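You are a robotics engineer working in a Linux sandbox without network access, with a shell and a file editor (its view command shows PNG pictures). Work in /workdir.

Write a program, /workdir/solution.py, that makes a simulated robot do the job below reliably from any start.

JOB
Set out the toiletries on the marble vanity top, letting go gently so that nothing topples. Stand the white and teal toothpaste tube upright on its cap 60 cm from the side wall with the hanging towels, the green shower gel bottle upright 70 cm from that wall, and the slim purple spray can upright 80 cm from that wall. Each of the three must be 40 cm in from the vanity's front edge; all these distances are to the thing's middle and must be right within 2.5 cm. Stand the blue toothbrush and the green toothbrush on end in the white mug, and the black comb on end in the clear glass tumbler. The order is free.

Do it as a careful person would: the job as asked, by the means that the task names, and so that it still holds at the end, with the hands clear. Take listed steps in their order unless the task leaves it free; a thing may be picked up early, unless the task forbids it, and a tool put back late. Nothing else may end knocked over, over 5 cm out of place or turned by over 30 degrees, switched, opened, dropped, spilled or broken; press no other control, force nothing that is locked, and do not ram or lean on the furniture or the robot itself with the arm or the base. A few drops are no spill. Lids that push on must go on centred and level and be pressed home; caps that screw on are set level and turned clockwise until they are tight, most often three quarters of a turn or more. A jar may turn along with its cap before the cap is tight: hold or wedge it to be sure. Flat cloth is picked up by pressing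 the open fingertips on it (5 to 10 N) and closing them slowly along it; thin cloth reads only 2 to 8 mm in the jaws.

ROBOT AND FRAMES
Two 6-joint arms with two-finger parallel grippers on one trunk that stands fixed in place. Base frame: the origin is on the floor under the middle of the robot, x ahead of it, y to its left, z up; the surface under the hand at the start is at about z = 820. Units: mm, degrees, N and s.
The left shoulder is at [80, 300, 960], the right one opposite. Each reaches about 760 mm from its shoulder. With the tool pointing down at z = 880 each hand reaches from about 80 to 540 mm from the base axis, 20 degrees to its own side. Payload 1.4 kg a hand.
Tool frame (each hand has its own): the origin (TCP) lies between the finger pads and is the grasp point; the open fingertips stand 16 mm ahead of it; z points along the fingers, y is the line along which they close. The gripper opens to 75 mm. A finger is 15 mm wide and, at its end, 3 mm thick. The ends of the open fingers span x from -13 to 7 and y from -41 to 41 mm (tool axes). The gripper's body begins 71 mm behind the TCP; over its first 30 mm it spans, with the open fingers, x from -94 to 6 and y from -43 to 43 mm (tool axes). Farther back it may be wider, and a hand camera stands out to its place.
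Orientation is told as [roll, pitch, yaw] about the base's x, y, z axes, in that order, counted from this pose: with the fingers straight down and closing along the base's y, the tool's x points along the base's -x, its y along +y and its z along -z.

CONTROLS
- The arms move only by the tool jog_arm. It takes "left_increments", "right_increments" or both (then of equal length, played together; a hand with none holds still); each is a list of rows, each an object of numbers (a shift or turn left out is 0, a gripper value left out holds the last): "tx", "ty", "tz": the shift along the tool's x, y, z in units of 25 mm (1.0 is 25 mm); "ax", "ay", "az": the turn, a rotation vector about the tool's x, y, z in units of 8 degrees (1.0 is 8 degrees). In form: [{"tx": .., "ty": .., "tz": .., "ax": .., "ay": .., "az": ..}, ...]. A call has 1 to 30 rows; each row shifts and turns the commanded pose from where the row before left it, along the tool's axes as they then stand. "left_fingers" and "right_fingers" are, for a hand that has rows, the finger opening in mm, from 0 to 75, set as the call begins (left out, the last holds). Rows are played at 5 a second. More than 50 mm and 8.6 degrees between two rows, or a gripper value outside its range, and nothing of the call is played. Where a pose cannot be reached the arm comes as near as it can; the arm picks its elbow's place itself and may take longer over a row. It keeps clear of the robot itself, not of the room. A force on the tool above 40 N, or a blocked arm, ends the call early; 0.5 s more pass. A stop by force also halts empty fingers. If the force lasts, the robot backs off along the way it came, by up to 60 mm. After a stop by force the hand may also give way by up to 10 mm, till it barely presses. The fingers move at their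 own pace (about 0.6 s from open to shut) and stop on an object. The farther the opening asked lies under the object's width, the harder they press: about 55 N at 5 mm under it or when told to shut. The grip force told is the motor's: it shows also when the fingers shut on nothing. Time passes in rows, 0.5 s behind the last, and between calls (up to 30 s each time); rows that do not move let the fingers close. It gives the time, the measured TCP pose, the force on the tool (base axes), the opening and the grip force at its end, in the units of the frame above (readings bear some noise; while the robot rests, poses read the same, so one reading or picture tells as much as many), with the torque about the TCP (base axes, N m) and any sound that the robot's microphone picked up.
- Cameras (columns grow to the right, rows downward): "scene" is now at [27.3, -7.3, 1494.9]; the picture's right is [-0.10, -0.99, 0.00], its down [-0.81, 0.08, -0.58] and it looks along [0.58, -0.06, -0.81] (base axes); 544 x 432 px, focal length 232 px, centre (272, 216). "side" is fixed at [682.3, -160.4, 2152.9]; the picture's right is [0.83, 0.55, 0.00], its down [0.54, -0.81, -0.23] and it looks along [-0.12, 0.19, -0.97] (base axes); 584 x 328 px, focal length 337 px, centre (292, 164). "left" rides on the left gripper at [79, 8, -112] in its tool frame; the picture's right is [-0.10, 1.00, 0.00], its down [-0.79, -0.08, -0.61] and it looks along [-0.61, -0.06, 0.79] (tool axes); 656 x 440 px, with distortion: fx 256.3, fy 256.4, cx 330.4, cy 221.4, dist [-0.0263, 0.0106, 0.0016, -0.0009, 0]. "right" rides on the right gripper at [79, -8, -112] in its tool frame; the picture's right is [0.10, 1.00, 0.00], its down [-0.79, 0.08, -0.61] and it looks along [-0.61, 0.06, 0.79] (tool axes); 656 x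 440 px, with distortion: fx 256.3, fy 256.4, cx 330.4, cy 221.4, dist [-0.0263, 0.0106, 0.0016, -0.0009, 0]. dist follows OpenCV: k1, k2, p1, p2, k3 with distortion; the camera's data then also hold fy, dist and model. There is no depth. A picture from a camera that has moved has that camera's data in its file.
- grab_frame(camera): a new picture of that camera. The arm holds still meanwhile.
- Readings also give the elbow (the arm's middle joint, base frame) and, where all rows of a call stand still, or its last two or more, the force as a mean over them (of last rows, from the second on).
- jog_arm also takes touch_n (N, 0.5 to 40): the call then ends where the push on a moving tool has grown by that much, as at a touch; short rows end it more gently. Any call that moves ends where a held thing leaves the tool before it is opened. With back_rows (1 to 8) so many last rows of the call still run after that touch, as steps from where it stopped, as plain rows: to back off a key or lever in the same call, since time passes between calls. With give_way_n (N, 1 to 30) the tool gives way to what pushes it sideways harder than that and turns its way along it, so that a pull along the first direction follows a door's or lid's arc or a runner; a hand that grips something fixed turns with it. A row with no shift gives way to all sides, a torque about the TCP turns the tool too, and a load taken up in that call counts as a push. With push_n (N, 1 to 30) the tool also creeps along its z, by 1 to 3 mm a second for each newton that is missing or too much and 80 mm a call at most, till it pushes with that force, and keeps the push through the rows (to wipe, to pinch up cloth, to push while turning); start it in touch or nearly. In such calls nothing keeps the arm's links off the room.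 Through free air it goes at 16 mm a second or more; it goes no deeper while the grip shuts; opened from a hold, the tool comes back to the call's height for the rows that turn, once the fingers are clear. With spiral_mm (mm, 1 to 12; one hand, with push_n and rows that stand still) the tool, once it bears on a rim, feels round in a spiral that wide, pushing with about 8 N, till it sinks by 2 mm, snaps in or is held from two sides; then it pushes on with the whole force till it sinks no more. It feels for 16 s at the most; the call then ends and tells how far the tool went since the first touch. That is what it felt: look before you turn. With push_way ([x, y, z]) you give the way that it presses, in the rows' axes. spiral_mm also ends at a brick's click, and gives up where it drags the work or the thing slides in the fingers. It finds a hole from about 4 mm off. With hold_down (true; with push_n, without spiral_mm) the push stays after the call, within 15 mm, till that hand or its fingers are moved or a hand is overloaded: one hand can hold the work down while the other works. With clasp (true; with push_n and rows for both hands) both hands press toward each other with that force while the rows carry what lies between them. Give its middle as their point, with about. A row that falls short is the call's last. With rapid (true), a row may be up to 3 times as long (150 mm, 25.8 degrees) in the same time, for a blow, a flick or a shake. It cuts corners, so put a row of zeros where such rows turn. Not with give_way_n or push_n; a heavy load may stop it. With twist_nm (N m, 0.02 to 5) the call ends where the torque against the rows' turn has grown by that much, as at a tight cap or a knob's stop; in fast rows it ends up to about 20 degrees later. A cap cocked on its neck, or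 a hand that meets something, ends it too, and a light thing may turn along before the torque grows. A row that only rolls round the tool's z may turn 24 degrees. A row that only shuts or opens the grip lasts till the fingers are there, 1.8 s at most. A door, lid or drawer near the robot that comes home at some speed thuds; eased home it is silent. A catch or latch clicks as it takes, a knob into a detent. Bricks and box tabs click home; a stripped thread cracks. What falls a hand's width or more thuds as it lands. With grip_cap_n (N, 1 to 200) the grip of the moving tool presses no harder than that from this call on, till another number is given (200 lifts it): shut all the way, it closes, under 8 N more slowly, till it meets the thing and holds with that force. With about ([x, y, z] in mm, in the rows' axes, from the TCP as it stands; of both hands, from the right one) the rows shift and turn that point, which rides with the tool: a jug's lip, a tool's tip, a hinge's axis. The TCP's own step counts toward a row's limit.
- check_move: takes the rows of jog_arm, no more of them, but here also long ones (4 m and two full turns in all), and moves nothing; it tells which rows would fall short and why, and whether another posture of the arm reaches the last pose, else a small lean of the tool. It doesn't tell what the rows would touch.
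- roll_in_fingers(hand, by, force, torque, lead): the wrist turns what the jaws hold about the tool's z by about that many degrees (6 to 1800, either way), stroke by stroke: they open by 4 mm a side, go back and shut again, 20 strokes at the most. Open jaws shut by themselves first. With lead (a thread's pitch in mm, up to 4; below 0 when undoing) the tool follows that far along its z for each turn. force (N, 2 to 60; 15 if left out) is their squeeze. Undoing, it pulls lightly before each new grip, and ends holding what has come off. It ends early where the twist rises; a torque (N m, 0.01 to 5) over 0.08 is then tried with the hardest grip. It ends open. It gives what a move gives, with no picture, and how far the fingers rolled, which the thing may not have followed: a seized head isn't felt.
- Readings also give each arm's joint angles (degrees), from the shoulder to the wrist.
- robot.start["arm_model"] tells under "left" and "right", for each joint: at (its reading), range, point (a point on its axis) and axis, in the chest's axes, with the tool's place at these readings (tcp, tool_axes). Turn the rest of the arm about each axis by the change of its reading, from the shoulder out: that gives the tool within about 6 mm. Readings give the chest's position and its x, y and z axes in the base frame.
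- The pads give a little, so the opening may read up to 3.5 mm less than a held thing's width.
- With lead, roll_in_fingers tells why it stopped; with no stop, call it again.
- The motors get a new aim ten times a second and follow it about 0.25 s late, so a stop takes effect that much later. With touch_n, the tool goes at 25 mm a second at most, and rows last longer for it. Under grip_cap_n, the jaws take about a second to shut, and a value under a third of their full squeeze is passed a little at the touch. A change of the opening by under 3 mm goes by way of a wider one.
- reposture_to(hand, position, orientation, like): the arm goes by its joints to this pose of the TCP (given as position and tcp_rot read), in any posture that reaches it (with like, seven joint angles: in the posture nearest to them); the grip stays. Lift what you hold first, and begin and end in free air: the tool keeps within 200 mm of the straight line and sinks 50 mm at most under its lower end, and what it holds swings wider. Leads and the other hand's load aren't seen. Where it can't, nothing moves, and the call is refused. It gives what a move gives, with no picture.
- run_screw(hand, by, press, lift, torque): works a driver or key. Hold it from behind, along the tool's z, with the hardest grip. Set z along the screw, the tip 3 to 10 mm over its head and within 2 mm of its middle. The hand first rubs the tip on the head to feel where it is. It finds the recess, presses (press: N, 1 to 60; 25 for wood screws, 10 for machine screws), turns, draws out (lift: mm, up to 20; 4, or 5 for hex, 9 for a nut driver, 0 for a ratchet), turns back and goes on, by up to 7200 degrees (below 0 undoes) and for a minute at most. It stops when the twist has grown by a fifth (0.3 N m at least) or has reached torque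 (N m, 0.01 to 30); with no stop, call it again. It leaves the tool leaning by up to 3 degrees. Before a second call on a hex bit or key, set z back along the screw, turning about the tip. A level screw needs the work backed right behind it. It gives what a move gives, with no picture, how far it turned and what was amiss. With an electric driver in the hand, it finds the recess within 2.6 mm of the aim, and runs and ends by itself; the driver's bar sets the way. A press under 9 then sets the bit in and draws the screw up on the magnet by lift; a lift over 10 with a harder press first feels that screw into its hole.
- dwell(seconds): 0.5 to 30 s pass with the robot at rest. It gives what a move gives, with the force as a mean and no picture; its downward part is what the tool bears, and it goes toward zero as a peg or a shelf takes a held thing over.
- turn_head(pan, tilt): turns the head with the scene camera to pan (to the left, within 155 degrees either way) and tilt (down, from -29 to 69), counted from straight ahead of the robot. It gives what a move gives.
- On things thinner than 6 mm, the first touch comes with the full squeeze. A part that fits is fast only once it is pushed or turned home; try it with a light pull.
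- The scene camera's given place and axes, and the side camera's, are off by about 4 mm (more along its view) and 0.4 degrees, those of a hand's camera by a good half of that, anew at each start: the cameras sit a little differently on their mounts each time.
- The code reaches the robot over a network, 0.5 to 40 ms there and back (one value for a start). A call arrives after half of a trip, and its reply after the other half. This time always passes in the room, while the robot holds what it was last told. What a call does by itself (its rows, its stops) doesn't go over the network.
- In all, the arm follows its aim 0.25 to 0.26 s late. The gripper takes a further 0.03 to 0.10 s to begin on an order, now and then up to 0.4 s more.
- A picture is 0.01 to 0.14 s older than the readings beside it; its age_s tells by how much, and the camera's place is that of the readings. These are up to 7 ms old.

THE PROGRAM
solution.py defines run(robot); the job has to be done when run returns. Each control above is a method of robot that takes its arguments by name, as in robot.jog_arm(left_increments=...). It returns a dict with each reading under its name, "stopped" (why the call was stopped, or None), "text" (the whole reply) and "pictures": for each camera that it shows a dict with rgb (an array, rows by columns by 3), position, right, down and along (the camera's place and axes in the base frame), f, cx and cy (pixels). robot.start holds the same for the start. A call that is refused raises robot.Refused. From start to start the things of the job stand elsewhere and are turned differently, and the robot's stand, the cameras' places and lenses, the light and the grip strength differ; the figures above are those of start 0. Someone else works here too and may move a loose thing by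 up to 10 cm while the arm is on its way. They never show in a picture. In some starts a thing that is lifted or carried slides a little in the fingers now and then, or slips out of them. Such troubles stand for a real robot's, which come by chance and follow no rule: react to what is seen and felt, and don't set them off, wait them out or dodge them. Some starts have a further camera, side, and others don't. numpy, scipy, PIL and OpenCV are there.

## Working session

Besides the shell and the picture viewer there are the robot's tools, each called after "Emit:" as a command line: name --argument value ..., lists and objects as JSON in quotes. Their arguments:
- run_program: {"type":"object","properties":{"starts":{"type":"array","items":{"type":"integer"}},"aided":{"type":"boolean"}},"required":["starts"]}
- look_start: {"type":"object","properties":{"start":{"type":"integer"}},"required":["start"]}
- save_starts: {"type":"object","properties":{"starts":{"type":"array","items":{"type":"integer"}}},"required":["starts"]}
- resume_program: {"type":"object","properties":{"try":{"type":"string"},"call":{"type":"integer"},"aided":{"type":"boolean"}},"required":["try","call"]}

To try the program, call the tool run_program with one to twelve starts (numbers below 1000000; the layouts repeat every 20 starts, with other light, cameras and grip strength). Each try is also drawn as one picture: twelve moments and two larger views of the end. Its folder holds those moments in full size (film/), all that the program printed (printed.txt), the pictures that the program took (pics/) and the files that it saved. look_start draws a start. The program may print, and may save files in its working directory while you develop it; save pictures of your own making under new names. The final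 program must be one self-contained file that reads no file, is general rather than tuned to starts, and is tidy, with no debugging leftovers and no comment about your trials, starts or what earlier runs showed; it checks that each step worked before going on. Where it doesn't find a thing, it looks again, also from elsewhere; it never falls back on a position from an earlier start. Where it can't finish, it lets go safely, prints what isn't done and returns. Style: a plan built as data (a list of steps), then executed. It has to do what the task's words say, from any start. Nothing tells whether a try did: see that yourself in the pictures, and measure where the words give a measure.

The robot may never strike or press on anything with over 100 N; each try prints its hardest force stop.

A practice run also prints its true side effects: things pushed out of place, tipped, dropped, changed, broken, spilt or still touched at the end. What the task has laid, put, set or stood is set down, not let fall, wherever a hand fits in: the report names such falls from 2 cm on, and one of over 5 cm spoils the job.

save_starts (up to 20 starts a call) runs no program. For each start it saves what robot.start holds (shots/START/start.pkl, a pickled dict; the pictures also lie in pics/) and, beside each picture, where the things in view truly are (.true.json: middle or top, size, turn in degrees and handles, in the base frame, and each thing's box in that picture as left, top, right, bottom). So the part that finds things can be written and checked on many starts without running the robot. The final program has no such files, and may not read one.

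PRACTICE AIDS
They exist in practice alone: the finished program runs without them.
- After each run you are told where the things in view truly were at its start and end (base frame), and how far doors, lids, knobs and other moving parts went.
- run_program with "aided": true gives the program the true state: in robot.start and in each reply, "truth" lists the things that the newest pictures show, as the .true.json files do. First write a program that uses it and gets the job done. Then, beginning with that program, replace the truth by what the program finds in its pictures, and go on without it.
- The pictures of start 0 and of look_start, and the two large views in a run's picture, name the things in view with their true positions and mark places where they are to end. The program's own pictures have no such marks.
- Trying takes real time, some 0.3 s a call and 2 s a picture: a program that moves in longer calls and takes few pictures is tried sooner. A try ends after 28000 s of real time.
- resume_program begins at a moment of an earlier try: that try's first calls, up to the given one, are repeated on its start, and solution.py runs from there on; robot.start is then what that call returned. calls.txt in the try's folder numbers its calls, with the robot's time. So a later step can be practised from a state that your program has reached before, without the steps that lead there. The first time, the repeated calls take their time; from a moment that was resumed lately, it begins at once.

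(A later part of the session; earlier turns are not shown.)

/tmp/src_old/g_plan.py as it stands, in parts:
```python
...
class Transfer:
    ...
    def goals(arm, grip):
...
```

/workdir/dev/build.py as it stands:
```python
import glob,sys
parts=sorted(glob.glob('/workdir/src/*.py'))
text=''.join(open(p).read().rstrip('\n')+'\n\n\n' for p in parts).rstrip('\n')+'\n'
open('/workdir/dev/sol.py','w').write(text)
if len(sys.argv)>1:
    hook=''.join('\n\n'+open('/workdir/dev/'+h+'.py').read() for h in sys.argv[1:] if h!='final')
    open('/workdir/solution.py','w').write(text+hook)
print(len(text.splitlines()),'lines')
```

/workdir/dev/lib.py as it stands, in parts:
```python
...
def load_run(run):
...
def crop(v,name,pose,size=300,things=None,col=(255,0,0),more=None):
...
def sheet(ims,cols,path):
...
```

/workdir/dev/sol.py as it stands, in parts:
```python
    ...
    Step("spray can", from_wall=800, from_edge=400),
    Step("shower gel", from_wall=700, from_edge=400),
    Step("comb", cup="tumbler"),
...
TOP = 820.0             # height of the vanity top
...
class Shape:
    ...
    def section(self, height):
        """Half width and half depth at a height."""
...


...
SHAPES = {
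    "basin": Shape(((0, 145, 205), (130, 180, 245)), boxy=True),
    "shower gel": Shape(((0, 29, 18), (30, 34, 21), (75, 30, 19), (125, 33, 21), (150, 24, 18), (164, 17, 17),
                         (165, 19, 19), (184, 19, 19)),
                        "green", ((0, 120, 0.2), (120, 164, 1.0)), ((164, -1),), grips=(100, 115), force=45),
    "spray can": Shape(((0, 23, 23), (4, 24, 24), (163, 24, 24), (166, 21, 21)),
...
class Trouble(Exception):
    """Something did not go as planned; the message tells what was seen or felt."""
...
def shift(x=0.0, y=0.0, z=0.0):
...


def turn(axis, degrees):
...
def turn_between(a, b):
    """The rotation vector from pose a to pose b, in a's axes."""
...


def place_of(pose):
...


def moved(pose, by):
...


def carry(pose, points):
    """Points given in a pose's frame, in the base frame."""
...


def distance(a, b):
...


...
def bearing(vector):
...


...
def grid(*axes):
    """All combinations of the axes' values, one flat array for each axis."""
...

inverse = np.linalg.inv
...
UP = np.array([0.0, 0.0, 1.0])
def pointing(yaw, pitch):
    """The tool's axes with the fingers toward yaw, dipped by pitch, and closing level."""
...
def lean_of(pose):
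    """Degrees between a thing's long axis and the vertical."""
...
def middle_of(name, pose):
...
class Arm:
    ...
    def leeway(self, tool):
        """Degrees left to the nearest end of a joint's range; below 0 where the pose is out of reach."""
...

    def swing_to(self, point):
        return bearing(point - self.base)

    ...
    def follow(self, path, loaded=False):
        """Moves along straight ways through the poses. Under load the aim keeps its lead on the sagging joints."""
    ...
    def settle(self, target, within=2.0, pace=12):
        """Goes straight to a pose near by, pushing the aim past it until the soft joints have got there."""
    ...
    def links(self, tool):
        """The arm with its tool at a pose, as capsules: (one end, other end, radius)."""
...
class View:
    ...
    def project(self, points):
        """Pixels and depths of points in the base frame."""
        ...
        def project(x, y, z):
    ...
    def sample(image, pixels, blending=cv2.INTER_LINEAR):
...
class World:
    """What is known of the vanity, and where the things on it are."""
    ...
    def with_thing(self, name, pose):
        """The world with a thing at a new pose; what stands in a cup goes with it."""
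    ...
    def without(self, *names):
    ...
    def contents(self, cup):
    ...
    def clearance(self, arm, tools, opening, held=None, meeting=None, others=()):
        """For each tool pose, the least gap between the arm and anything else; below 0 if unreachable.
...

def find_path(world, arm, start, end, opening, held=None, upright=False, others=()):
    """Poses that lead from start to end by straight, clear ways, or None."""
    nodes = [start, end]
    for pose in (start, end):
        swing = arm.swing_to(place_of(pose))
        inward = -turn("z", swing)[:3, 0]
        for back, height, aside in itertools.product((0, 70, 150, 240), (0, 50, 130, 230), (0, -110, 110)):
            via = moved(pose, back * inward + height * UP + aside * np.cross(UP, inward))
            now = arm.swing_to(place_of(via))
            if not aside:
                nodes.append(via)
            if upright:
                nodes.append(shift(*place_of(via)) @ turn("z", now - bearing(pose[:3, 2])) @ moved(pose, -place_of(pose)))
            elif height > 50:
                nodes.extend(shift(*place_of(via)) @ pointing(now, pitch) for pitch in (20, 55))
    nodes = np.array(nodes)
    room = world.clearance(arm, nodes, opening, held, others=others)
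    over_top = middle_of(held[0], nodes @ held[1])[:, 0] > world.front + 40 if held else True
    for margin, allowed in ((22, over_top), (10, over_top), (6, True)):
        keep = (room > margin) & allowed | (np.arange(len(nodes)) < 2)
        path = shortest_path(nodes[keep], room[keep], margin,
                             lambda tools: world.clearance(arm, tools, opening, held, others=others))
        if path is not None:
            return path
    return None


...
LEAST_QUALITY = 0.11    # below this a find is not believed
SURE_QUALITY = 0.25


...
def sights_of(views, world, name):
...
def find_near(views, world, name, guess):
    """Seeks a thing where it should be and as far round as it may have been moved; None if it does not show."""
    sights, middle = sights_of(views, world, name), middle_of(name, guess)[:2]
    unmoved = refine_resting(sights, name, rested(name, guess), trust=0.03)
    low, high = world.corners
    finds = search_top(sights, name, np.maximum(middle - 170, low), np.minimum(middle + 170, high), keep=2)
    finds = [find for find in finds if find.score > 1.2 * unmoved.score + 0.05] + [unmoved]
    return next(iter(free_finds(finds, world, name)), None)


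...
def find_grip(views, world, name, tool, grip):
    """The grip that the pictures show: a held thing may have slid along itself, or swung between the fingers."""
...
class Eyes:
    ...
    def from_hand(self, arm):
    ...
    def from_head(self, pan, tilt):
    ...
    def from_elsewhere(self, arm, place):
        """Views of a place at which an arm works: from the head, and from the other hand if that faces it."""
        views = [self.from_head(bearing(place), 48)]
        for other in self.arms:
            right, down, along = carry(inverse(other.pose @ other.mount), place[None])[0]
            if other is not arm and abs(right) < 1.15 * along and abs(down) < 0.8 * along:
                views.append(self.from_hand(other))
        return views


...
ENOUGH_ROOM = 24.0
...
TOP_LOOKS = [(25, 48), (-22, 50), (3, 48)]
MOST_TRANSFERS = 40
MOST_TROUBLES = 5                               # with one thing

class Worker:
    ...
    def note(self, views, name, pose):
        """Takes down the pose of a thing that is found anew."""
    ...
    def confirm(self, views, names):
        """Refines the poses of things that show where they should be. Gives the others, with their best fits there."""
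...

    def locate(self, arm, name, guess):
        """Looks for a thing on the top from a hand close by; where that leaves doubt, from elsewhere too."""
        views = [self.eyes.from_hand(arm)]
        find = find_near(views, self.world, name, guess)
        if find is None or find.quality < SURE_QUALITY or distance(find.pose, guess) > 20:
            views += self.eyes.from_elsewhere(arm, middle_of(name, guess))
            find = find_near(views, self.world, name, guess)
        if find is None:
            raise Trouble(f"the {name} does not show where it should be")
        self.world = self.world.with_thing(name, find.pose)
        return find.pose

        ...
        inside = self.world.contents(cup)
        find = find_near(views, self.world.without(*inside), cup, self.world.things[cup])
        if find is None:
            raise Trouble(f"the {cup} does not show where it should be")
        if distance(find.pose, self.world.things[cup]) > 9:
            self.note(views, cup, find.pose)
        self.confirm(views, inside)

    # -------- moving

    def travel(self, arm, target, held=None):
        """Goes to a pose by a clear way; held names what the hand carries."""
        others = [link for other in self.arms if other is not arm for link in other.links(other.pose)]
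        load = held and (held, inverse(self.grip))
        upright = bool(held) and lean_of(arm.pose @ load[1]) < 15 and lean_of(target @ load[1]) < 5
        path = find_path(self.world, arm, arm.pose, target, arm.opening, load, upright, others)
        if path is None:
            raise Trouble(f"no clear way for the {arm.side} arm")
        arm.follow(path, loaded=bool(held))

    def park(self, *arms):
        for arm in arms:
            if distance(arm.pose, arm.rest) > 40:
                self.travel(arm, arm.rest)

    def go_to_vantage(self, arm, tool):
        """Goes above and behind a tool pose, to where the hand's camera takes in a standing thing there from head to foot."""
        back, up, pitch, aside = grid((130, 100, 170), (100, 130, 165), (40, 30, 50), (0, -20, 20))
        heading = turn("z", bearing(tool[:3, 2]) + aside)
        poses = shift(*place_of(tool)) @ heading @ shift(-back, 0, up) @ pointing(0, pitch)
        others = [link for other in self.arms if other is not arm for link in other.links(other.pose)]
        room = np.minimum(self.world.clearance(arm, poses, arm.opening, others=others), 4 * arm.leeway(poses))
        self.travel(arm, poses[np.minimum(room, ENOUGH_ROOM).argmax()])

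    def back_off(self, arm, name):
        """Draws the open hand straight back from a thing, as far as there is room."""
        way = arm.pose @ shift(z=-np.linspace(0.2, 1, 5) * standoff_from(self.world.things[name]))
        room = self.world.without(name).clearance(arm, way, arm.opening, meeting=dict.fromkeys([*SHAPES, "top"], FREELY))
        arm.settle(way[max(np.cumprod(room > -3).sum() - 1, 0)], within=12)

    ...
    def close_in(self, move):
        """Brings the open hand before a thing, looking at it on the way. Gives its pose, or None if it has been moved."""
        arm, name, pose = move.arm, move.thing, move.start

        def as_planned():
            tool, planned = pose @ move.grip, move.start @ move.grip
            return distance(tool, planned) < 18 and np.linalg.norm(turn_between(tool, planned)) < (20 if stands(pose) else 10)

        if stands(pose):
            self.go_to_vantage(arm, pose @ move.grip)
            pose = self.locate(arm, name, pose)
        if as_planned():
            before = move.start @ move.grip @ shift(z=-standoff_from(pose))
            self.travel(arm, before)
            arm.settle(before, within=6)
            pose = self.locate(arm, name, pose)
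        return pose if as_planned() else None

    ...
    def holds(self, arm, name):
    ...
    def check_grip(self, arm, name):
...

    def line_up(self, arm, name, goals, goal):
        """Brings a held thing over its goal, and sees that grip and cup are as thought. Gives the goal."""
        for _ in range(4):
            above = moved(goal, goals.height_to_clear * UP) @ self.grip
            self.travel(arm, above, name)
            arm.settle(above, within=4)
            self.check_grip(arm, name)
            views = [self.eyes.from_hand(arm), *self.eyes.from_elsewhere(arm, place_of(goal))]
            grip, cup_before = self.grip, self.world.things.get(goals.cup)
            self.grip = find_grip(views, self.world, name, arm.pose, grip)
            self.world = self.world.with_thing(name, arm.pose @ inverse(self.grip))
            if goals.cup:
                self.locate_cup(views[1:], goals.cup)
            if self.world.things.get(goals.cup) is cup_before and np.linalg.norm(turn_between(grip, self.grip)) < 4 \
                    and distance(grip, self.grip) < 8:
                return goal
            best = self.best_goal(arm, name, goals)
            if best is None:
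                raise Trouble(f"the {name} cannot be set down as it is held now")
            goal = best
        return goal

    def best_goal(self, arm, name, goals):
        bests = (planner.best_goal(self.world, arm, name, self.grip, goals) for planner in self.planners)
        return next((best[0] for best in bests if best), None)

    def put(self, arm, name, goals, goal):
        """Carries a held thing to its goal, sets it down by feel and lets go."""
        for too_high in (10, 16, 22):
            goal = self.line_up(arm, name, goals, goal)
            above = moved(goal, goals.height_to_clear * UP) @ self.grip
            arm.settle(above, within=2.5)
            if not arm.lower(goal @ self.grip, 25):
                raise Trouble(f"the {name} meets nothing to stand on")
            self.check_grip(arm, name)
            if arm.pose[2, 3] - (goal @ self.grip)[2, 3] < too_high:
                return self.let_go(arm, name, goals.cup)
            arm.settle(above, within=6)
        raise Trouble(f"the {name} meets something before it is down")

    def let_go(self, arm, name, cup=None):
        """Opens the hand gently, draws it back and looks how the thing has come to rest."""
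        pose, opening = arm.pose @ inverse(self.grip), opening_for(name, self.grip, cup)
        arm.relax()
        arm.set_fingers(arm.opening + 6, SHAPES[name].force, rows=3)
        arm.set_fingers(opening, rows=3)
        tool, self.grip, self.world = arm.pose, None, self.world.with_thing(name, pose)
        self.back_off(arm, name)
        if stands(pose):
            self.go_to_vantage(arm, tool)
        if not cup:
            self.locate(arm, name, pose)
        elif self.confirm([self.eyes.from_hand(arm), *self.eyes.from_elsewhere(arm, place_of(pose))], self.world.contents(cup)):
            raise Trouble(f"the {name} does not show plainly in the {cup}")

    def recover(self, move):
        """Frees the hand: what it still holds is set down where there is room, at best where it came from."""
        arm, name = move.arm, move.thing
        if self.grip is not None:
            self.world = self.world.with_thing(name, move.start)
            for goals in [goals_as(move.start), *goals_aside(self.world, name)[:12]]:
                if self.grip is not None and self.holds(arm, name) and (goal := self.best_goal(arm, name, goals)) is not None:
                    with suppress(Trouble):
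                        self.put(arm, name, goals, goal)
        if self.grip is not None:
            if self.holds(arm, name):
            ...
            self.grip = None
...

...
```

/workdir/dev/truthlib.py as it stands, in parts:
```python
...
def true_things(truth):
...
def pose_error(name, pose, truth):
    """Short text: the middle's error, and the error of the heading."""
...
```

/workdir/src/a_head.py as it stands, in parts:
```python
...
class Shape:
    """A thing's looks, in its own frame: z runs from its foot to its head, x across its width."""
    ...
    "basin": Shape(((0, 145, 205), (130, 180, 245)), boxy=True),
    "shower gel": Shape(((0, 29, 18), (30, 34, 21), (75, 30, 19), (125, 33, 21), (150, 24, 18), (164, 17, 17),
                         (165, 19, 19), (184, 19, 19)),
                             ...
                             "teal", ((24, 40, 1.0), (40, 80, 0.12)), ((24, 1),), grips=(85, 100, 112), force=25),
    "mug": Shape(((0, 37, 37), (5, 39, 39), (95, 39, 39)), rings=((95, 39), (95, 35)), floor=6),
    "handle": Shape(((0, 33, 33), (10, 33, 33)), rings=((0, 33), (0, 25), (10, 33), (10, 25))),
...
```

```bash
cd /workdir/dev; cat > t_tmp.py <<'E'
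from lib import *
ims=[]
for run,idx in (('008_start20',[4,6,10,12,16,20,23]),('008_start41',[1,3])):
    S,arms,d=load_run(run)
    for i in idx:
        f=d['fits'][i]; s=S[f['views'][0]]; T=true_things(s['truth']); n='shower gel'
        w=World(**f['world']); r=find_near([s['view']],w,n,f['guess'])
        im=crop(s['view'],n,r.pose,400,more={n:T[n]})
        cv2.putText(im,'%d %s'%(i,pose_error(n,r.pose,s['truth'])),(3,14),0,.5,(255,255,0),1); ims.append(im)
sheet(ims[:8],4,'a.png')
E
python t_tmp.py
```

```text
(no output)
```

View /workdir/pics/a.png

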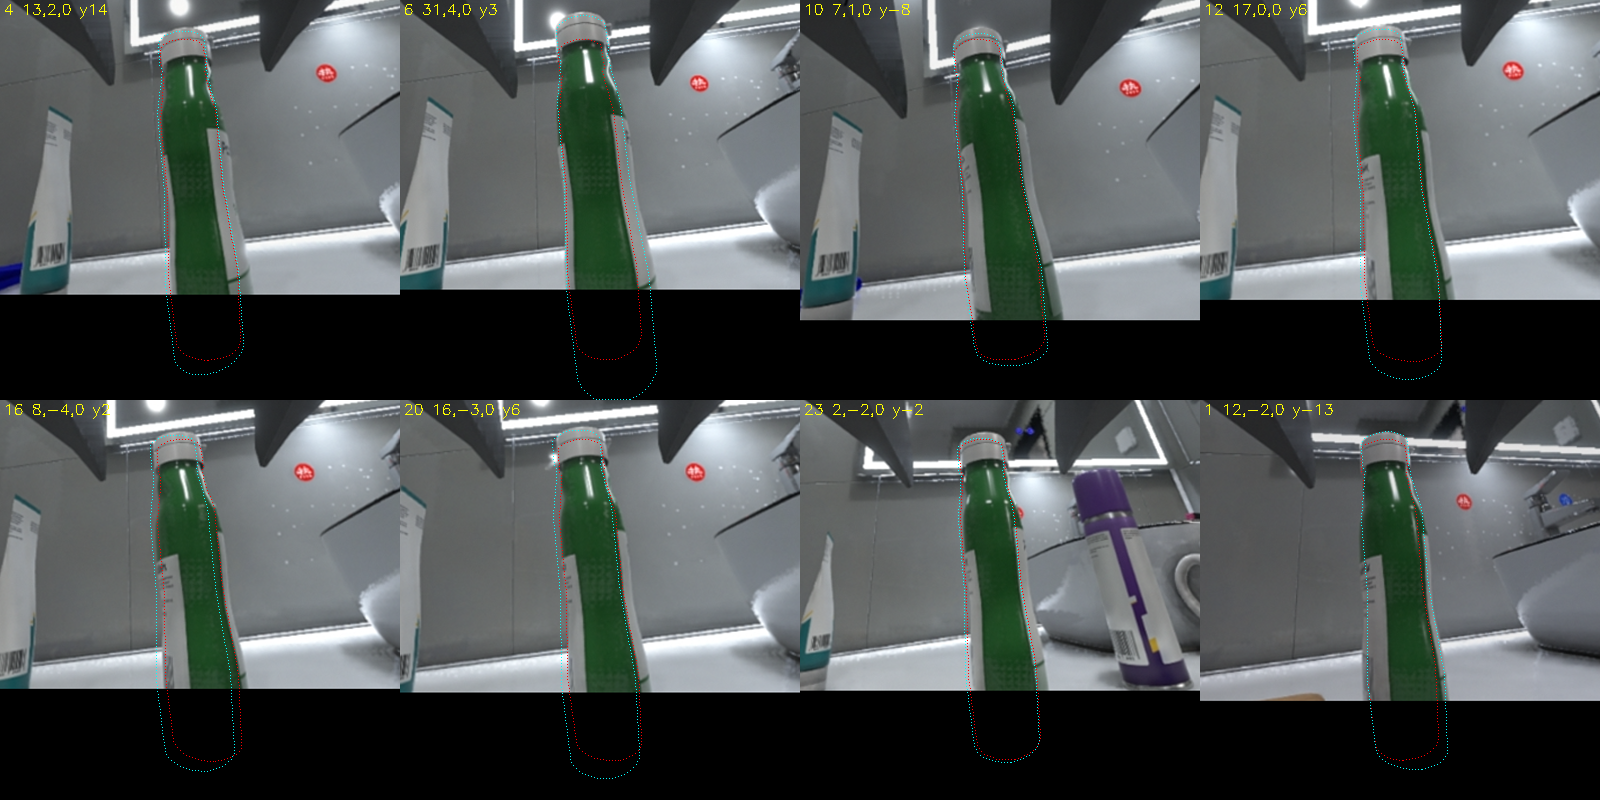

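```bash
cd /workdir/dev; cat > t_tmp.py <<'E'
from lib import *
ims=[]
def unroll(v,n,T):
    # image of the plane through the axis facing the camera, moved to the near surface
    sh=SHAPES[n]; to=place_of(v.pose)-place_of(T); to[2]=0; to/=np.linalg.norm(to); side=np.cross(UP,to)
    h,s=np.meshgrid(np.arange(200,-10,-.25),np.arange(-40,40,.25),indexing='ij')
    loc=T[:3,:3].T@to; a,b=sh.section(h); r=1/np.hypot(loc[0]/a,loc[1]/b)
    P=place_of(T)+h[...,None]*UP+s[...,None]*side+r[...,None]*to
    im=v.sample(v.rgb,v.project(P)[0]).copy()
    for z in range(0,200,10): im[int((200-z)*4),:12]=(255,0,0); cv2.putText(im,str(z),(14,int((200-z)*4)+4),0,.35,(255,255,0),1)
    return im
for run,idx in (('008_start20',[4,10,23]),('008_start41',[1,3])):
    S,arms,d=load_run(run)
    for i in idx:
        f=d['fits'][i]; s=S[f['views'][0]]; T=true_things(s['truth']); n='shower gel'
        ims.append(unroll(s['view'],n,T[n]))
sheet(ims,5,'a.png')
E
python t_tmp.py
```

```text
(no output)
```

View /workdir/pics/a.png

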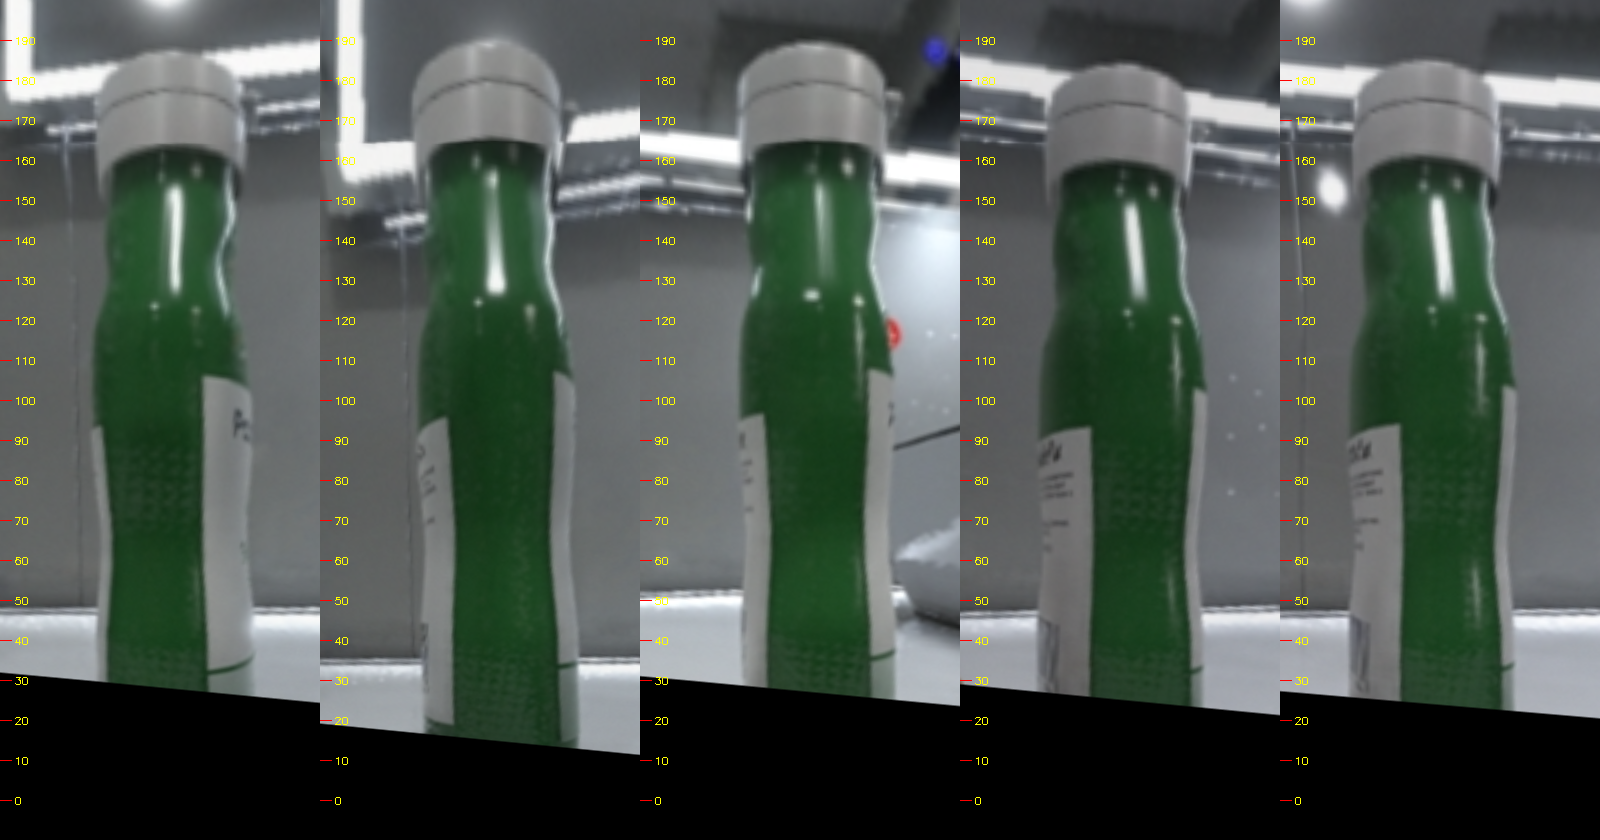

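```bash
cd /workdir/dev; cat >> lib.py <<'E'
def unroll(v,n,T):
    sh=SHAPES[n]; to=place_of(v.pose)-place_of(T); to[2]=0; to/=np.linalg.norm(to); side=np.cross(UP,to)
    h,s=np.meshgrid(np.arange(200,-10,-.5),np.arange(-50,50,.5),indexing='ij')
    loc=T[:3,:3].T@to; a,b=sh.section(h); r=1/np.hypot(loc[0]/a,loc[1]/b)
    P=place_of(T)+h[...,None]*UP+s[...,None]*side+r[...,None]*to
    im=v.sample(v.rgb,v.project(P)[0]).copy()
    for z in range(0,200,20): im[int((200-z)*2),:12]=(255,0,0); cv2.putText(im,str(z),(14,int((200-z)*2)+4),0,.35,(255,255,0),1)
    return im
E
cat > t_tmp.py <<'E'
from lib import *
ims=[]
D=[load_run(r)[0] for r in ('008_start20','008_start41','007_start21','007_start26','007_start33')]
for n in ('toothpaste tube','spray can','shower gel'):
    c=[]
    for S in D:
        cc=[]
        for s in S:
            T=true_things(s['truth']); v=s['view']
            if n in T and v.arm:
                px,dep=v.project(carry(T[n],np.array([[0,0,0.],[0,0,SHAPES[n].height]])))
                if (px>10).all() and (px<(646,430)).all() and dep.min()>50: cc.append((-np.linalg.norm(px[0]-px[1]),len(cc),v,T[n]))
        c+=sorted(cc)[:2]
    ims+=[unroll(v,n,T) for _,_,v,T in sorted(c,key=lambda a:a[0])[:8]]
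sheet(ims,8,'a.png')
E
python t_tmp.py
```

```text
(no output)
```

View /workdir/pics/a.png

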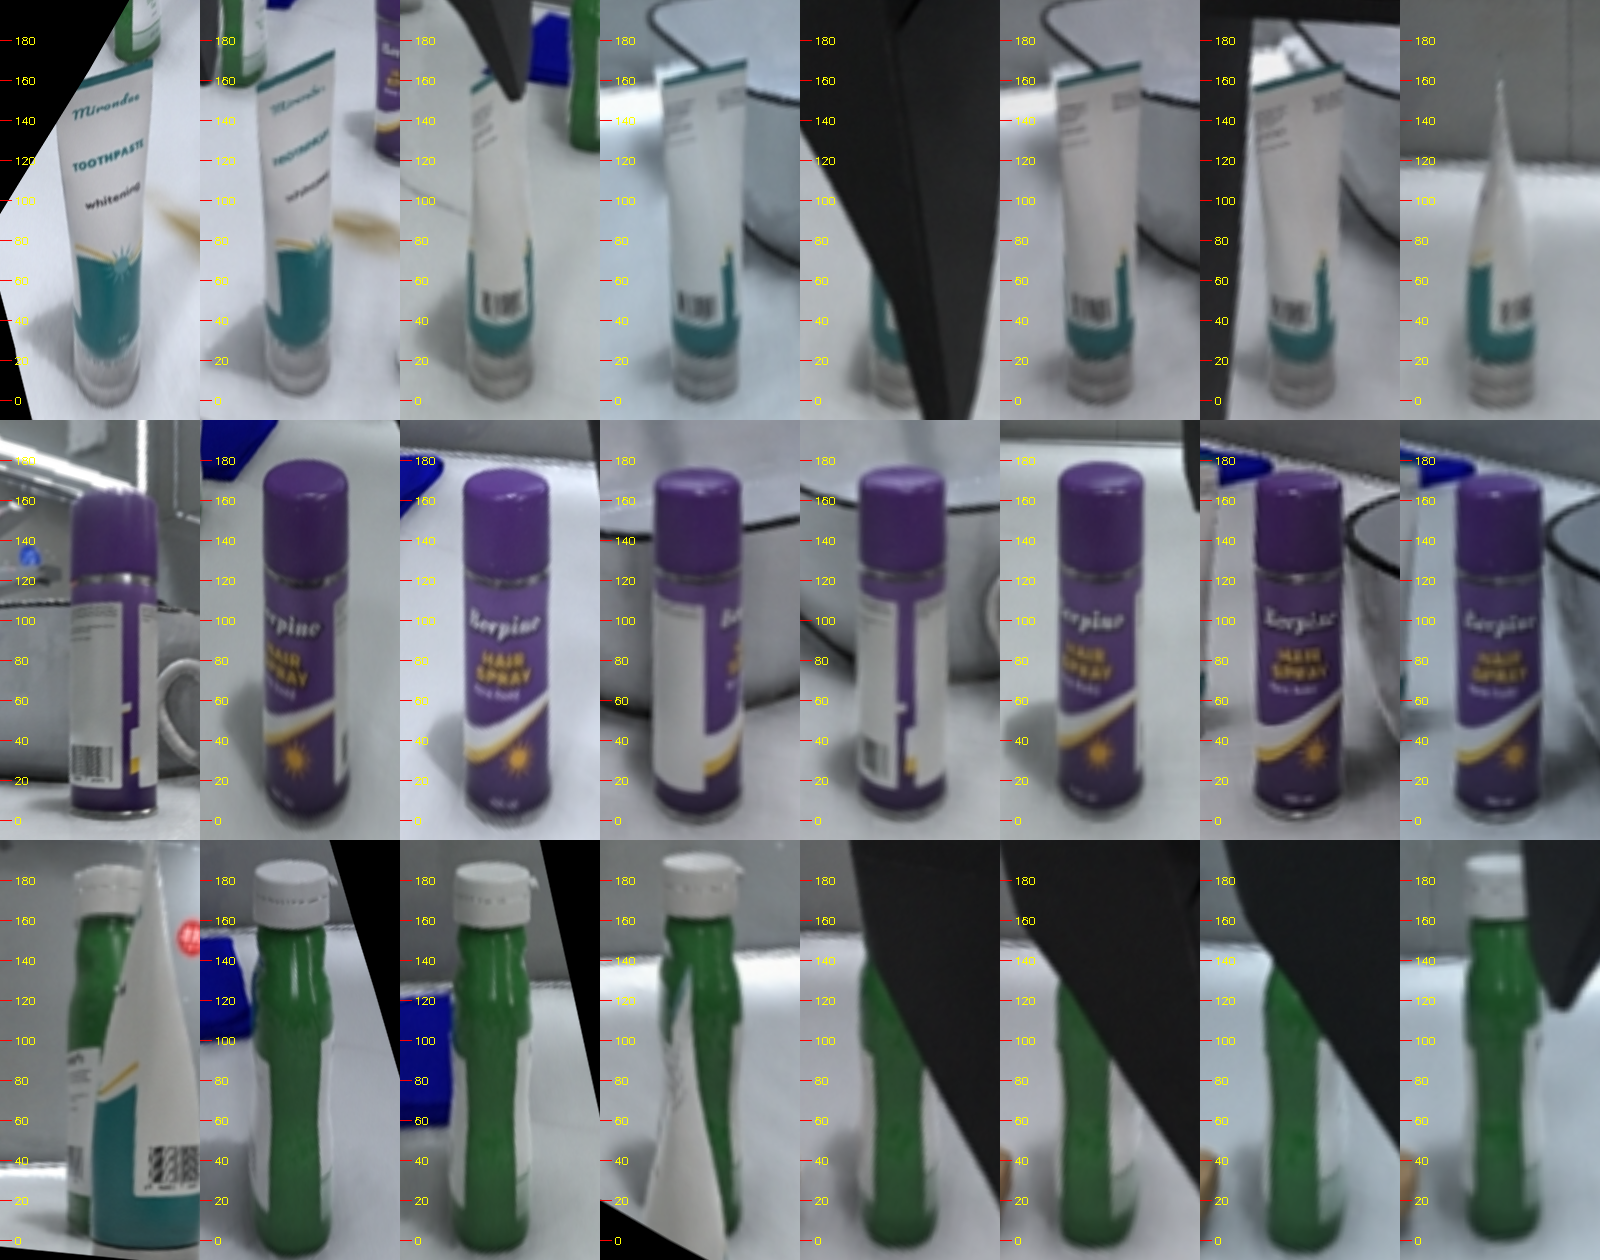

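```bash
cd /workdir; python - <<'E'
import re
p='src/a_head.py'; s=open(p).read()
a=s.index('    "shower gel": Shape('); b=s.index('    "mug": Shape(')
s=s[:a]+'''    "shower gel": Shape(((0, 29, 18), (30, 34, 21), (75, 30, 19), (112, 33, 21), (135, 28, 18), (158, 18, 16), (160, 19, 19),
                         (184, 19, 19)),
                        "green", ((0, 14, 0.9), (14, 104, 0.2), (104, 158, 1.0)), ((1, 1), (159, -1)), grips=(100, 112), force=45),
    "spray can": Shape(((0, 23, 23), (162, 23, 23), (166, 20, 20)),
                       "purple", ((5, 17, 0.9), (17, 125, 0.2), (125, 166, 1.0)), ((5, 1), (166, -1)), grips=(90, 102, 112), force=45),
    "toothpaste tube": Shape(((0, 17, 17), (22, 17, 17), (26, 18, 18), (60, 21, 16), (110, 25, 9.5), (165, 28, 1.5)),
                             "teal", ((22, 38, 1.0), (38, 75, 0.15)), ((22, 1),), grips=(85, 100, 112)),
'''+s[b:]
open(p,'w').write(s)
E
cd dev; python build.py; (N=sho K=near,grip python t_fits.py 008_start20 008_start41 > /tmp/c.txt &) ; python t_find.py 007_start21 007_start26; cat /tmp/c.txt
```

```text
1769 lines
21 t43 | bas  q31 | sho -1,1,0 y6 q47 | spr -1,0,0 q55 | too 2,0,0 y7 q39 | mug -2,2,0 y-5 q34 | tum -3,3,0 q30 | nai 5,4,0 y7 q58 | com -4,1,0 a0 q75 | gre -2,-2,-3 h-1,-2,1 q44 | blu -1,2,-3 h-1,2,1 q75
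26 t40 | bas  q31 | sho -5,0,0 y-5 q51 | spr -3,0,0 q72 | too -1,4,0 y-4 q68 | mug -1,2,0 y-3 q52 | tum -1,1,0 q31 | nai 1,6,0 y6 q64 | com -2,0,0 a0 q76 | gre -3,0,-3 h-4,0,1 q46 | blu -4,0,-3 h-4,0,1 q73
008_start20 n4 sho v1 -3,-4,0 y13 q64 | n5 sho v2 -4,-3,0 y13 q58 | n6 sho v1 27,4,0 y5 q60 | g7 sho v3 23,5,-11 y-10 t0/3 was 24,5,0 y-10 t0/3 | g8 sho v3 20,5,-12 y-10 t7/3 was 24,6,-10 y-10 t0/3 | g9 sho v3 20,5,-11 y-10 t5/2 was 23,6,-11 y-10 t0/2 | n10 sho v1 21,3,0 y-12 q55 | n11 sho v3 6,0,0 y-8 q55 | n12 sho v1 -2,-3,0 y3 q77 | g13 sho v3 3,-3,-5 y3 t3/2 was 8,-1,2 y3 t0/2 | g14 sho v3 3,-4,-3 y3 t0/5 was 5,-2,-3 y3 t0/5 | n15 sho v1 -6,-4,0 y3 q72 | n16 sho v1 -3,-4,0 y3 q82 | g17 sho v3 7,-1,-5 y15 t6/1 was 12,-1,3 y15 | g18 sho v3 4,-1,-5 y15 t1/5 was 5,-1,-5 y15 t0/5 | n19 sho v1 -6,-3,0 y3 q80 | n20 sho v1 -1,-3,0 y3 q77 | g21 sho v2 8,-6,3 y-14 t19/1 was 15,-8,3 y-13 | n22 sho v1 6,-3,0 y-12 q72 | n23 sho v1 0,-1,0 y-3 q65 | g24 sho v2 10,-4,-4 y-9 was 11,-4,1 y-9 | g25 sho v2 14,-4,-6 y-9 was 15,-5,-6 y-9 | n26 sho v1 5,-2,0 y-8 q69
008_start41 n1 sho v1 2,1,0 y-15 q84 | g2 sho v2 8,-2,-19 y-25 t1/1 was 3,-1,1 y-25 | n3 sho v1 1,5,0 y-24 q75
```

```bash
cd /workdir; python - <<'E'
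p='src/h_work.py'; s=open(p).read()
def sub(a,b,new):
    global s
    i=s.index(a); j=s.index(b,i); s=s[:i]+new+s[j:]
sub('    def locate(self, arm','    # -------- moving','''    def locate(self, name, views):
        """Finds a thing at or near its last known pose. Gives its pose."""
        before = self.world.things[name]
        find = find_near(views, self.world, name, before)
        if find is None:
            raise Trouble(f"the {name} does not show where it should be")
        self.world = self.world.with_thing(name, find.pose)
        if distance(before, find.pose) > NOTICEABLE:
            self.note(views, name, find.pose)
        return self.world.things[name]

    def look_at(self, arm, name):
        """Views of a thing from a hand close by, and from elsewhere."""
        return [self.eyes.from_hand(arm), *self.eyes.from_elsewhere(arm, middle_of(name, self.world.things[name]))]

    def look_at_load(self, arm, name):
        """Sees how the hand holds a thing now. Gives the views."""
        self.check_grip(arm, name)
        self.world = self.world.with_thing(name, arm.pose @ inverse(self.grip))
        views = self.look_at(arm, name)
        self.grip = find_grip(views, self.world, name, arm.pose, self.grip)
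        self.world = self.world.with_thing(name, arm.pose @ inverse(self.grip))
        return views

    def has_moved(self, name, views):
        find = find_near(views, self.world, name, self.world.things[name])
        return find is not None and distance(find.pose, self.world.things[name]) > NOTICEABLE

''')
sub('    def travel(self','    def park(self','''    def surroundings(self, arm, held):
        """What the arm must mind besides the world: the thing that it holds, and the other arm."""
        return {"held": held and (held, inverse(self.grip)),
                "others": [link for other in self.arms if other is not arm for link in other.links(other.pose)]}

    def travel(self, arm, target, held=None):
        """Goes to a pose by a clear way; held names what the hand carries."""
        upright = bool(held) and lean_of(arm.pose @ inverse(self.grip)) < 15 and lean_of(target @ inverse(self.grip)) < 5
        path = find_path(self.world, arm, arm.pose, target, arm.opening, upright, **self.surroundings(arm, held))
        if path is None:
            raise Trouble(f"no clear way for the {arm.side} arm")
        arm.follow(path, loaded=bool(held))

''')
sub('    def go_to_vantage','    def back_off','''    def go_to_vantage(self, arm, tool, held=None):
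        """Goes above and behind a tool pose, to where the hand's camera takes in what stands there, past what it holds."""
        back, up, pitch, aside, beside = grid((130, 100, 170), (100, 130, 165), (50, 42, 60), (0, -20, 20), (-120, 120) if held else [0])
        heading = turn("z", bearing(tool[:3, 2]) + aside)
        poses = shift(*place_of(tool)) @ heading @ shift(-back, beside, up) @ pointing(0, pitch)
        room = np.minimum(self.world.clearance(arm, poses, arm.opening, **self.surroundings(arm, held)), 4 * arm.leeway(poses))
        merit = np.minimum(room, ENOUGH_ROOM) + 8 * arm.sees(poses, np.array([*place_of(tool)[:2], TOP - 25]))
        self.travel(arm, poses[merit.argmax()], held)

''')
s=s.replace('''            self.go_to_vantage(arm, pose @ move.grip)
            pose = self.locate(arm, name, pose)
''','''            self.go_to_vantage(arm, pose @ move.grip)
            pose = self.locate(name, self.look_at(arm, name))
''').replace('''            arm.settle(before, within=6)
            pose = self.locate(arm, name, pose)
''','''            arm.settle(before, within=6)
            pose = self.locate(name, self.look_at(arm, name))
''')
sub('    def line_up','    def put(self','''    def line_up(self, arm, name, goals, goal):
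        """Brings a held thing over its goal, and sees that grip and cup are as thought. Gives the goal."""
        cup_unsure = bool(goals.cup)
        for _ in range(4):
            if cup_unsure:
                self.go_to_vantage(arm, goal @ self.grip, name)
                views = self.look_at_load(arm, name)
                self.locate(goals.cup, views)
                self.confirm(views, self.world.contents(goals.cup))
                goal = self.best_goal(arm, name, goals)
            above, grip = moved(goal, goals.height_to_clear * UP) @ self.grip, self.grip
            self.travel(arm, above, name)
            arm.settle(above, within=4)
            views = self.look_at_load(arm, name)
            cup_unsure = goals.cup and self.has_moved(goals.cup, views)
            if not cup_unsure and distance(grip, self.grip) < 8 and np.linalg.norm(turn_between(grip, self.grip)) < 4:
                return goal
            goal = self.best_goal(arm, name, goals)
        raise Trouble(f"the {name} or its goal does not keep still")

    def best_goal(self, arm, name, goals):
        for planner in self.planners:
            if best := planner.best_goal(self.world, arm, name, self.grip, goals):
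                return best[0]
        raise Trouble(f"the {name} cannot be set down as it is held now")

''')
s=s.replace('''        if not cup:
            self.locate(arm, name, pose)
        elif self.confirm([self.eyes.from_hand(arm), *self.eyes.from_elsewhere(arm, place_of(pose))], self.world.contents(cup)):
''','''        views = self.look_at(arm, name)
        if not cup:
            self.locate(name, views)
        elif self.confirm(views, self.world.contents(cup)):
''')
s=s.replace('''                if self.grip is not None and self.holds(arm, name) and (goal := self.best_goal(arm, name, goals)) is not None:
                    with suppress(Trouble):
                        self.put(arm, name, goals, goal)
''','''                if self.grip is not None and self.holds(arm, name):
                    with suppress(Trouble):
                        self.put(arm, name, goals, self.best_goal(arm, name, goals))
''')
s=s.replace('''MOST_TRANSFERS = 40
''','''NOTICEABLE = 16.0                               # a shift that is more than the error of a look from afar
MOST_TRANSFERS = 40
''')
open(p,'w').write(s)

p='src/e_world.py'; s=open(p).read()
s=s.replace('def find_path(world, arm, start, end, opening, held=None, upright=False, others=()):','def find_path(world, arm, start, end, opening, upright, held, others):')
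open(p,'w').write(s)

p='src/b_arm.py'; s=open(p).read()
s=s.replace('''    def swing_to(self, point):''','''    def sees(self, tool, point):
        """Whether the hand's camera takes in a point, with the tool at a pose."""
        right, down, along = np.moveaxis(carry(inverse(tool @ self.mount), point[None])[..., 0, :], -1, 0)
        return (np.abs(right) < 1.15 * along) & (np.abs(down) < 0.8 * along)

    def swing_to(self, point):''')
open(p,'w').write(s)

p='src/f_z_eyes.py'; s=open(p).read()
i=s.index('        views = [self.from_head(bearing(place), 48)]')
s=s[:i]+'''        facing = [other for other in self.arms if other is not arm and other.sees(other.pose, place)]
        return [self.from_head(bearing(place), 48), *map(self.from_hand, facing)]
'''
open(p,'w').write(s)

p='src/f_fit.py'; s=open(p).read()
s=s.replace('''    sights, middle = sights_of(views, world, name), middle_of(name, guess)[:2]
''','''    world = world.without(*world.contents(name))
    sights, middle = sights_of(views, world, name), middle_of(name, guess)[:2]
''').replace('SURE_QUALITY = 0.25\n','')
open(p,'w').write(s)
E
grep -n "SURE_Q\|locate_cup\|find_path" src/*.py dev/*.py | grep -v sol.py; python dev/build.py truthlib log; python -m pyflakes dev/sol.py
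```

```text
src/e_world.py:116:def find_path(world, arm, start, end, opening, upright, held, others):
src/h_work.py:138:        path = find_path(self.world, arm, arm.pose, target, arm.opening, upright, **self.surroundings(arm, held))
1781 lines
python3.13: No module named pyflakes
```

Emit:
run_program --starts '[49,55]' --aided true

```text
start 49: the program ran to its end; ended at 569 s after 449 calls; force stops 0; side effects: none; picture: runs/009_start49/film.png
truly, at the start (base frame, mm): shower gel bottle middle [657.0, 484.0, 908.0], turned 0.0 degrees; vanity top top [780.0, 480.0, 820.0], turned -90.0 degrees; hair spray can middle [479.0, 237.0, 897.0], turned 160.0 degrees; toothpaste tube middle [421.0, 345.0, 902.0], turned -69.0 degrees; toothbrush middle [420.0, 164.0, 828.0], turned -90.0 degrees; mug middle [522.0, 125.0, 867.0], turned 70.0 degrees; toothbrush middle [350.0, 164.0, 828.0], turned -90.0 degrees; comb middle [338.0, -152.0, 822.0], turned -66.0 degrees; tumbler middle [463.0, -108.0, 866.0], turned -27.0 degrees; right vanity drawer middle [416.0, -278.0, 732.0], slid to 0.0 (shut 0.0, open 300.0); middle vanity drawer middle [417.0, 260.0, 733.0], slid to 0.0 (shut 0.0, open 300.0); lid middle [479.0, 237.0, 964.0], turned 160.0 degrees; shower gel bottle flip lid middle [657.0, 484.0, 1000.0], turned to -0.0 degrees (shut 0.0, open 150.0); nail brush middle [600.0, 594.0, 837.0], turned -90.0 degrees; left vanity drawer middle [418.0, 710.0, 733.0], slid to 0.0 (shut 0.0, open 220.0)
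truly, at the end (base frame, mm): shower gel bottle middle [699.0, 249.0, 908.0], turned 1.0 degrees; vanity top top [780.0, 480.0, 820.0], turned -90.0 degrees; hair spray can middle [703.0, 152.0, 897.0], turned 131.0 degrees; toothpaste tube middle [701.0, 353.0, 902.0], turned -86.0 degrees; toothbrush middle [537.0, 122.0, 908.0], turned 3.0 degrees; mug middle [522.0, 125.0, 867.0], turned 70.0 degrees; toothbrush middle [524.0, 88.0, 909.0], turned -89.0 degrees; comb middle [486.0, -99.0, 907.0], turned -158.0 degrees; tumbler middle [463.0, -108.0, 866.0], turned -27.0 degrees; middle vanity drawer middle [417.0, 260.0, 733.0], slid to 0.0 (shut 0.0, open 300.0); right vanity drawer middle [416.0, -278.0, 732.0], slid to 0.0 (shut 0.0, open 300.0)
truly, parts that move: right vanity drawer slides from 0 (shut) to 300 (open) mm: 0 at the start, 0 to 0 on the way, 0 at the end; middle vanity drawer slides from 0 (shut) to 300 (open) mm: 0 at the start, 0 to 0 on the way, 0 at the end; shower gel bottle flip lid turns from 0 (shut) to 150 (open) degrees: -0 at the start, -0 to -0 on the way, -0 at the end; left vanity drawer slides from 0 (shut) to 220 (open) mm: 0 at the start, 0 to 0 on the way, 0 at the end; light switch turns from -5 (shut) to 5 (open) degrees: 5 at the start, 5 to 5 on the way, 5 at the end; fan switch turns from -5 (shut) to 5 (open) degrees: -5 at the start, -5 to -5 on the way, -5 at the end; tap lever turns from 0 (shut) to 24 (open) degrees: -0 at the start, -0 to -0 on the way, -0 at the end; tap temperature collar turns from -45 (shut) to 45 (open) degrees: -0 at the start, -0 to -0 on the way, -0 at the end
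All six things are in their places.

start 55: the program ran to its end; ended at 803 s after 636 calls; force stops 0; side effects: shower gel tipped; shower gel was dropped, not set down; picture: runs/009_start55/film.png
truly, at the start (base frame, mm): shower gel bottle middle [599.0, 318.0, 908.0], turned 0.0 degrees; vanity top top [780.0, 480.0, 820.0], turned -90.0 degrees; hair spray can middle [525.0, 67.0, 897.0], turned 163.0 degrees; toothpaste tube middle [399.0, 394.0, 902.0], turned 11.0 degrees; toothbrush middle [417.0, 138.0, 828.0], turned 128.0 degrees; mug middle [496.0, -83.0, 867.0], turned -9.0 degrees; toothbrush middle [320.0, 120.0, 828.0], turned -90.0 degrees; comb middle [320.0, -100.0, 822.0], turned -90.0 degrees; tumbler middle [418.0, -226.0, 866.0], turned -28.0 degrees; right vanity drawer middle [416.0, -278.0, 732.0], slid to 0.0 (shut 0.0, open 300.0); left vanity drawer middle [418.0, 710.0, 733.0], slid to 0.0 (shut 0.0, open 220.0); nail brush middle [570.0, 550.0, 837.0], turned -90.0 degrees; middle vanity drawer middle [417.0, 260.0, 733.0], slid to 0.0 (shut 0.0, open 300.0); shower gel bottle flip lid middle [599.0, 318.0, 1000.0], turned to -0.0 degrees (shut 0.0, open 150.0); lid middle [525.0, 67.0, 964.0], turned 163.0 degrees
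truly, at the end (base frame, mm): shower gel bottle middle [538.0, 168.0, 854.0], turned -109.0 degrees; vanity top top [780.0, 480.0, 820.0], turned -90.0 degrees; hair spray can middle [703.0, 153.0, 897.0], turned 148.0 degrees; toothpaste tube middle [697.0, 351.0, 902.0], turned 4.0 degrees; toothbrush middle [505.0, -71.0, 921.0], turned 26.0 degrees; mug middle [496.0, -83.0, 867.0], turned -9.0 degrees; toothbrush middle [482.0, -53.0, 903.0], turned 75.0 degrees; comb middle [443.0, -227.0, 906.0], turned 176.0 degrees; tumbler middle [419.0, -226.0, 866.0], turned -28.0 degrees; right vanity drawer middle [416.0, -278.0, 732.0], slid to 0.0 (shut 0.0, open 300.0); middle vanity drawer middle [417.0, 260.0, 733.0], slid to 0.0 (shut 0.0, open 300.0)
truly, parts that move: right vanity drawer slides from 0 (shut) to 300 (open) mm: 0 at the start, 0 to 0 on the way, 0 at the end; left vanity drawer slides from 0 (shut) to 220 (open) mm: 0 at the start, 0 to 0 on the way, 0 at the end; middle vanity drawer slides from 0 (shut) to 300 (open) mm: 0 at the start, 0 to 0 on the way, 0 at the end; shower gel bottle flip lid turns from 0 (shut) to 150 (open) degrees: -0 at the start, -0 to -0 on the way, 0 at the end; light switch turns from -5 (shut) to 5 (open) degrees: 5 at the start, 5 to 5 on the way, 5 at the end; fan switch turns from -5 (shut) to 5 (open) degrees: -5 at the start, -5 to -5 on the way, -5 at the end; tap lever turns from 0 (shut) to 24 (open) degrees: -0 at the start, -0 to -0 on the way, -0 at the end; door lever turns from 0 (shut) to 35 (open) degrees: -0 at the start, -0 to -0 on the way, -0 at the end
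Trouble with the shower gel: the shower gel cannot be set down as it is held now.
Trouble with the blue toothbrush: the fingers stand at 0 mm and do not hold the blue toothbrush.
Trouble with the blue toothbrush: the fingers stand at 0 mm and do not hold the blue toothbrush.
Not done: shower gel.
```

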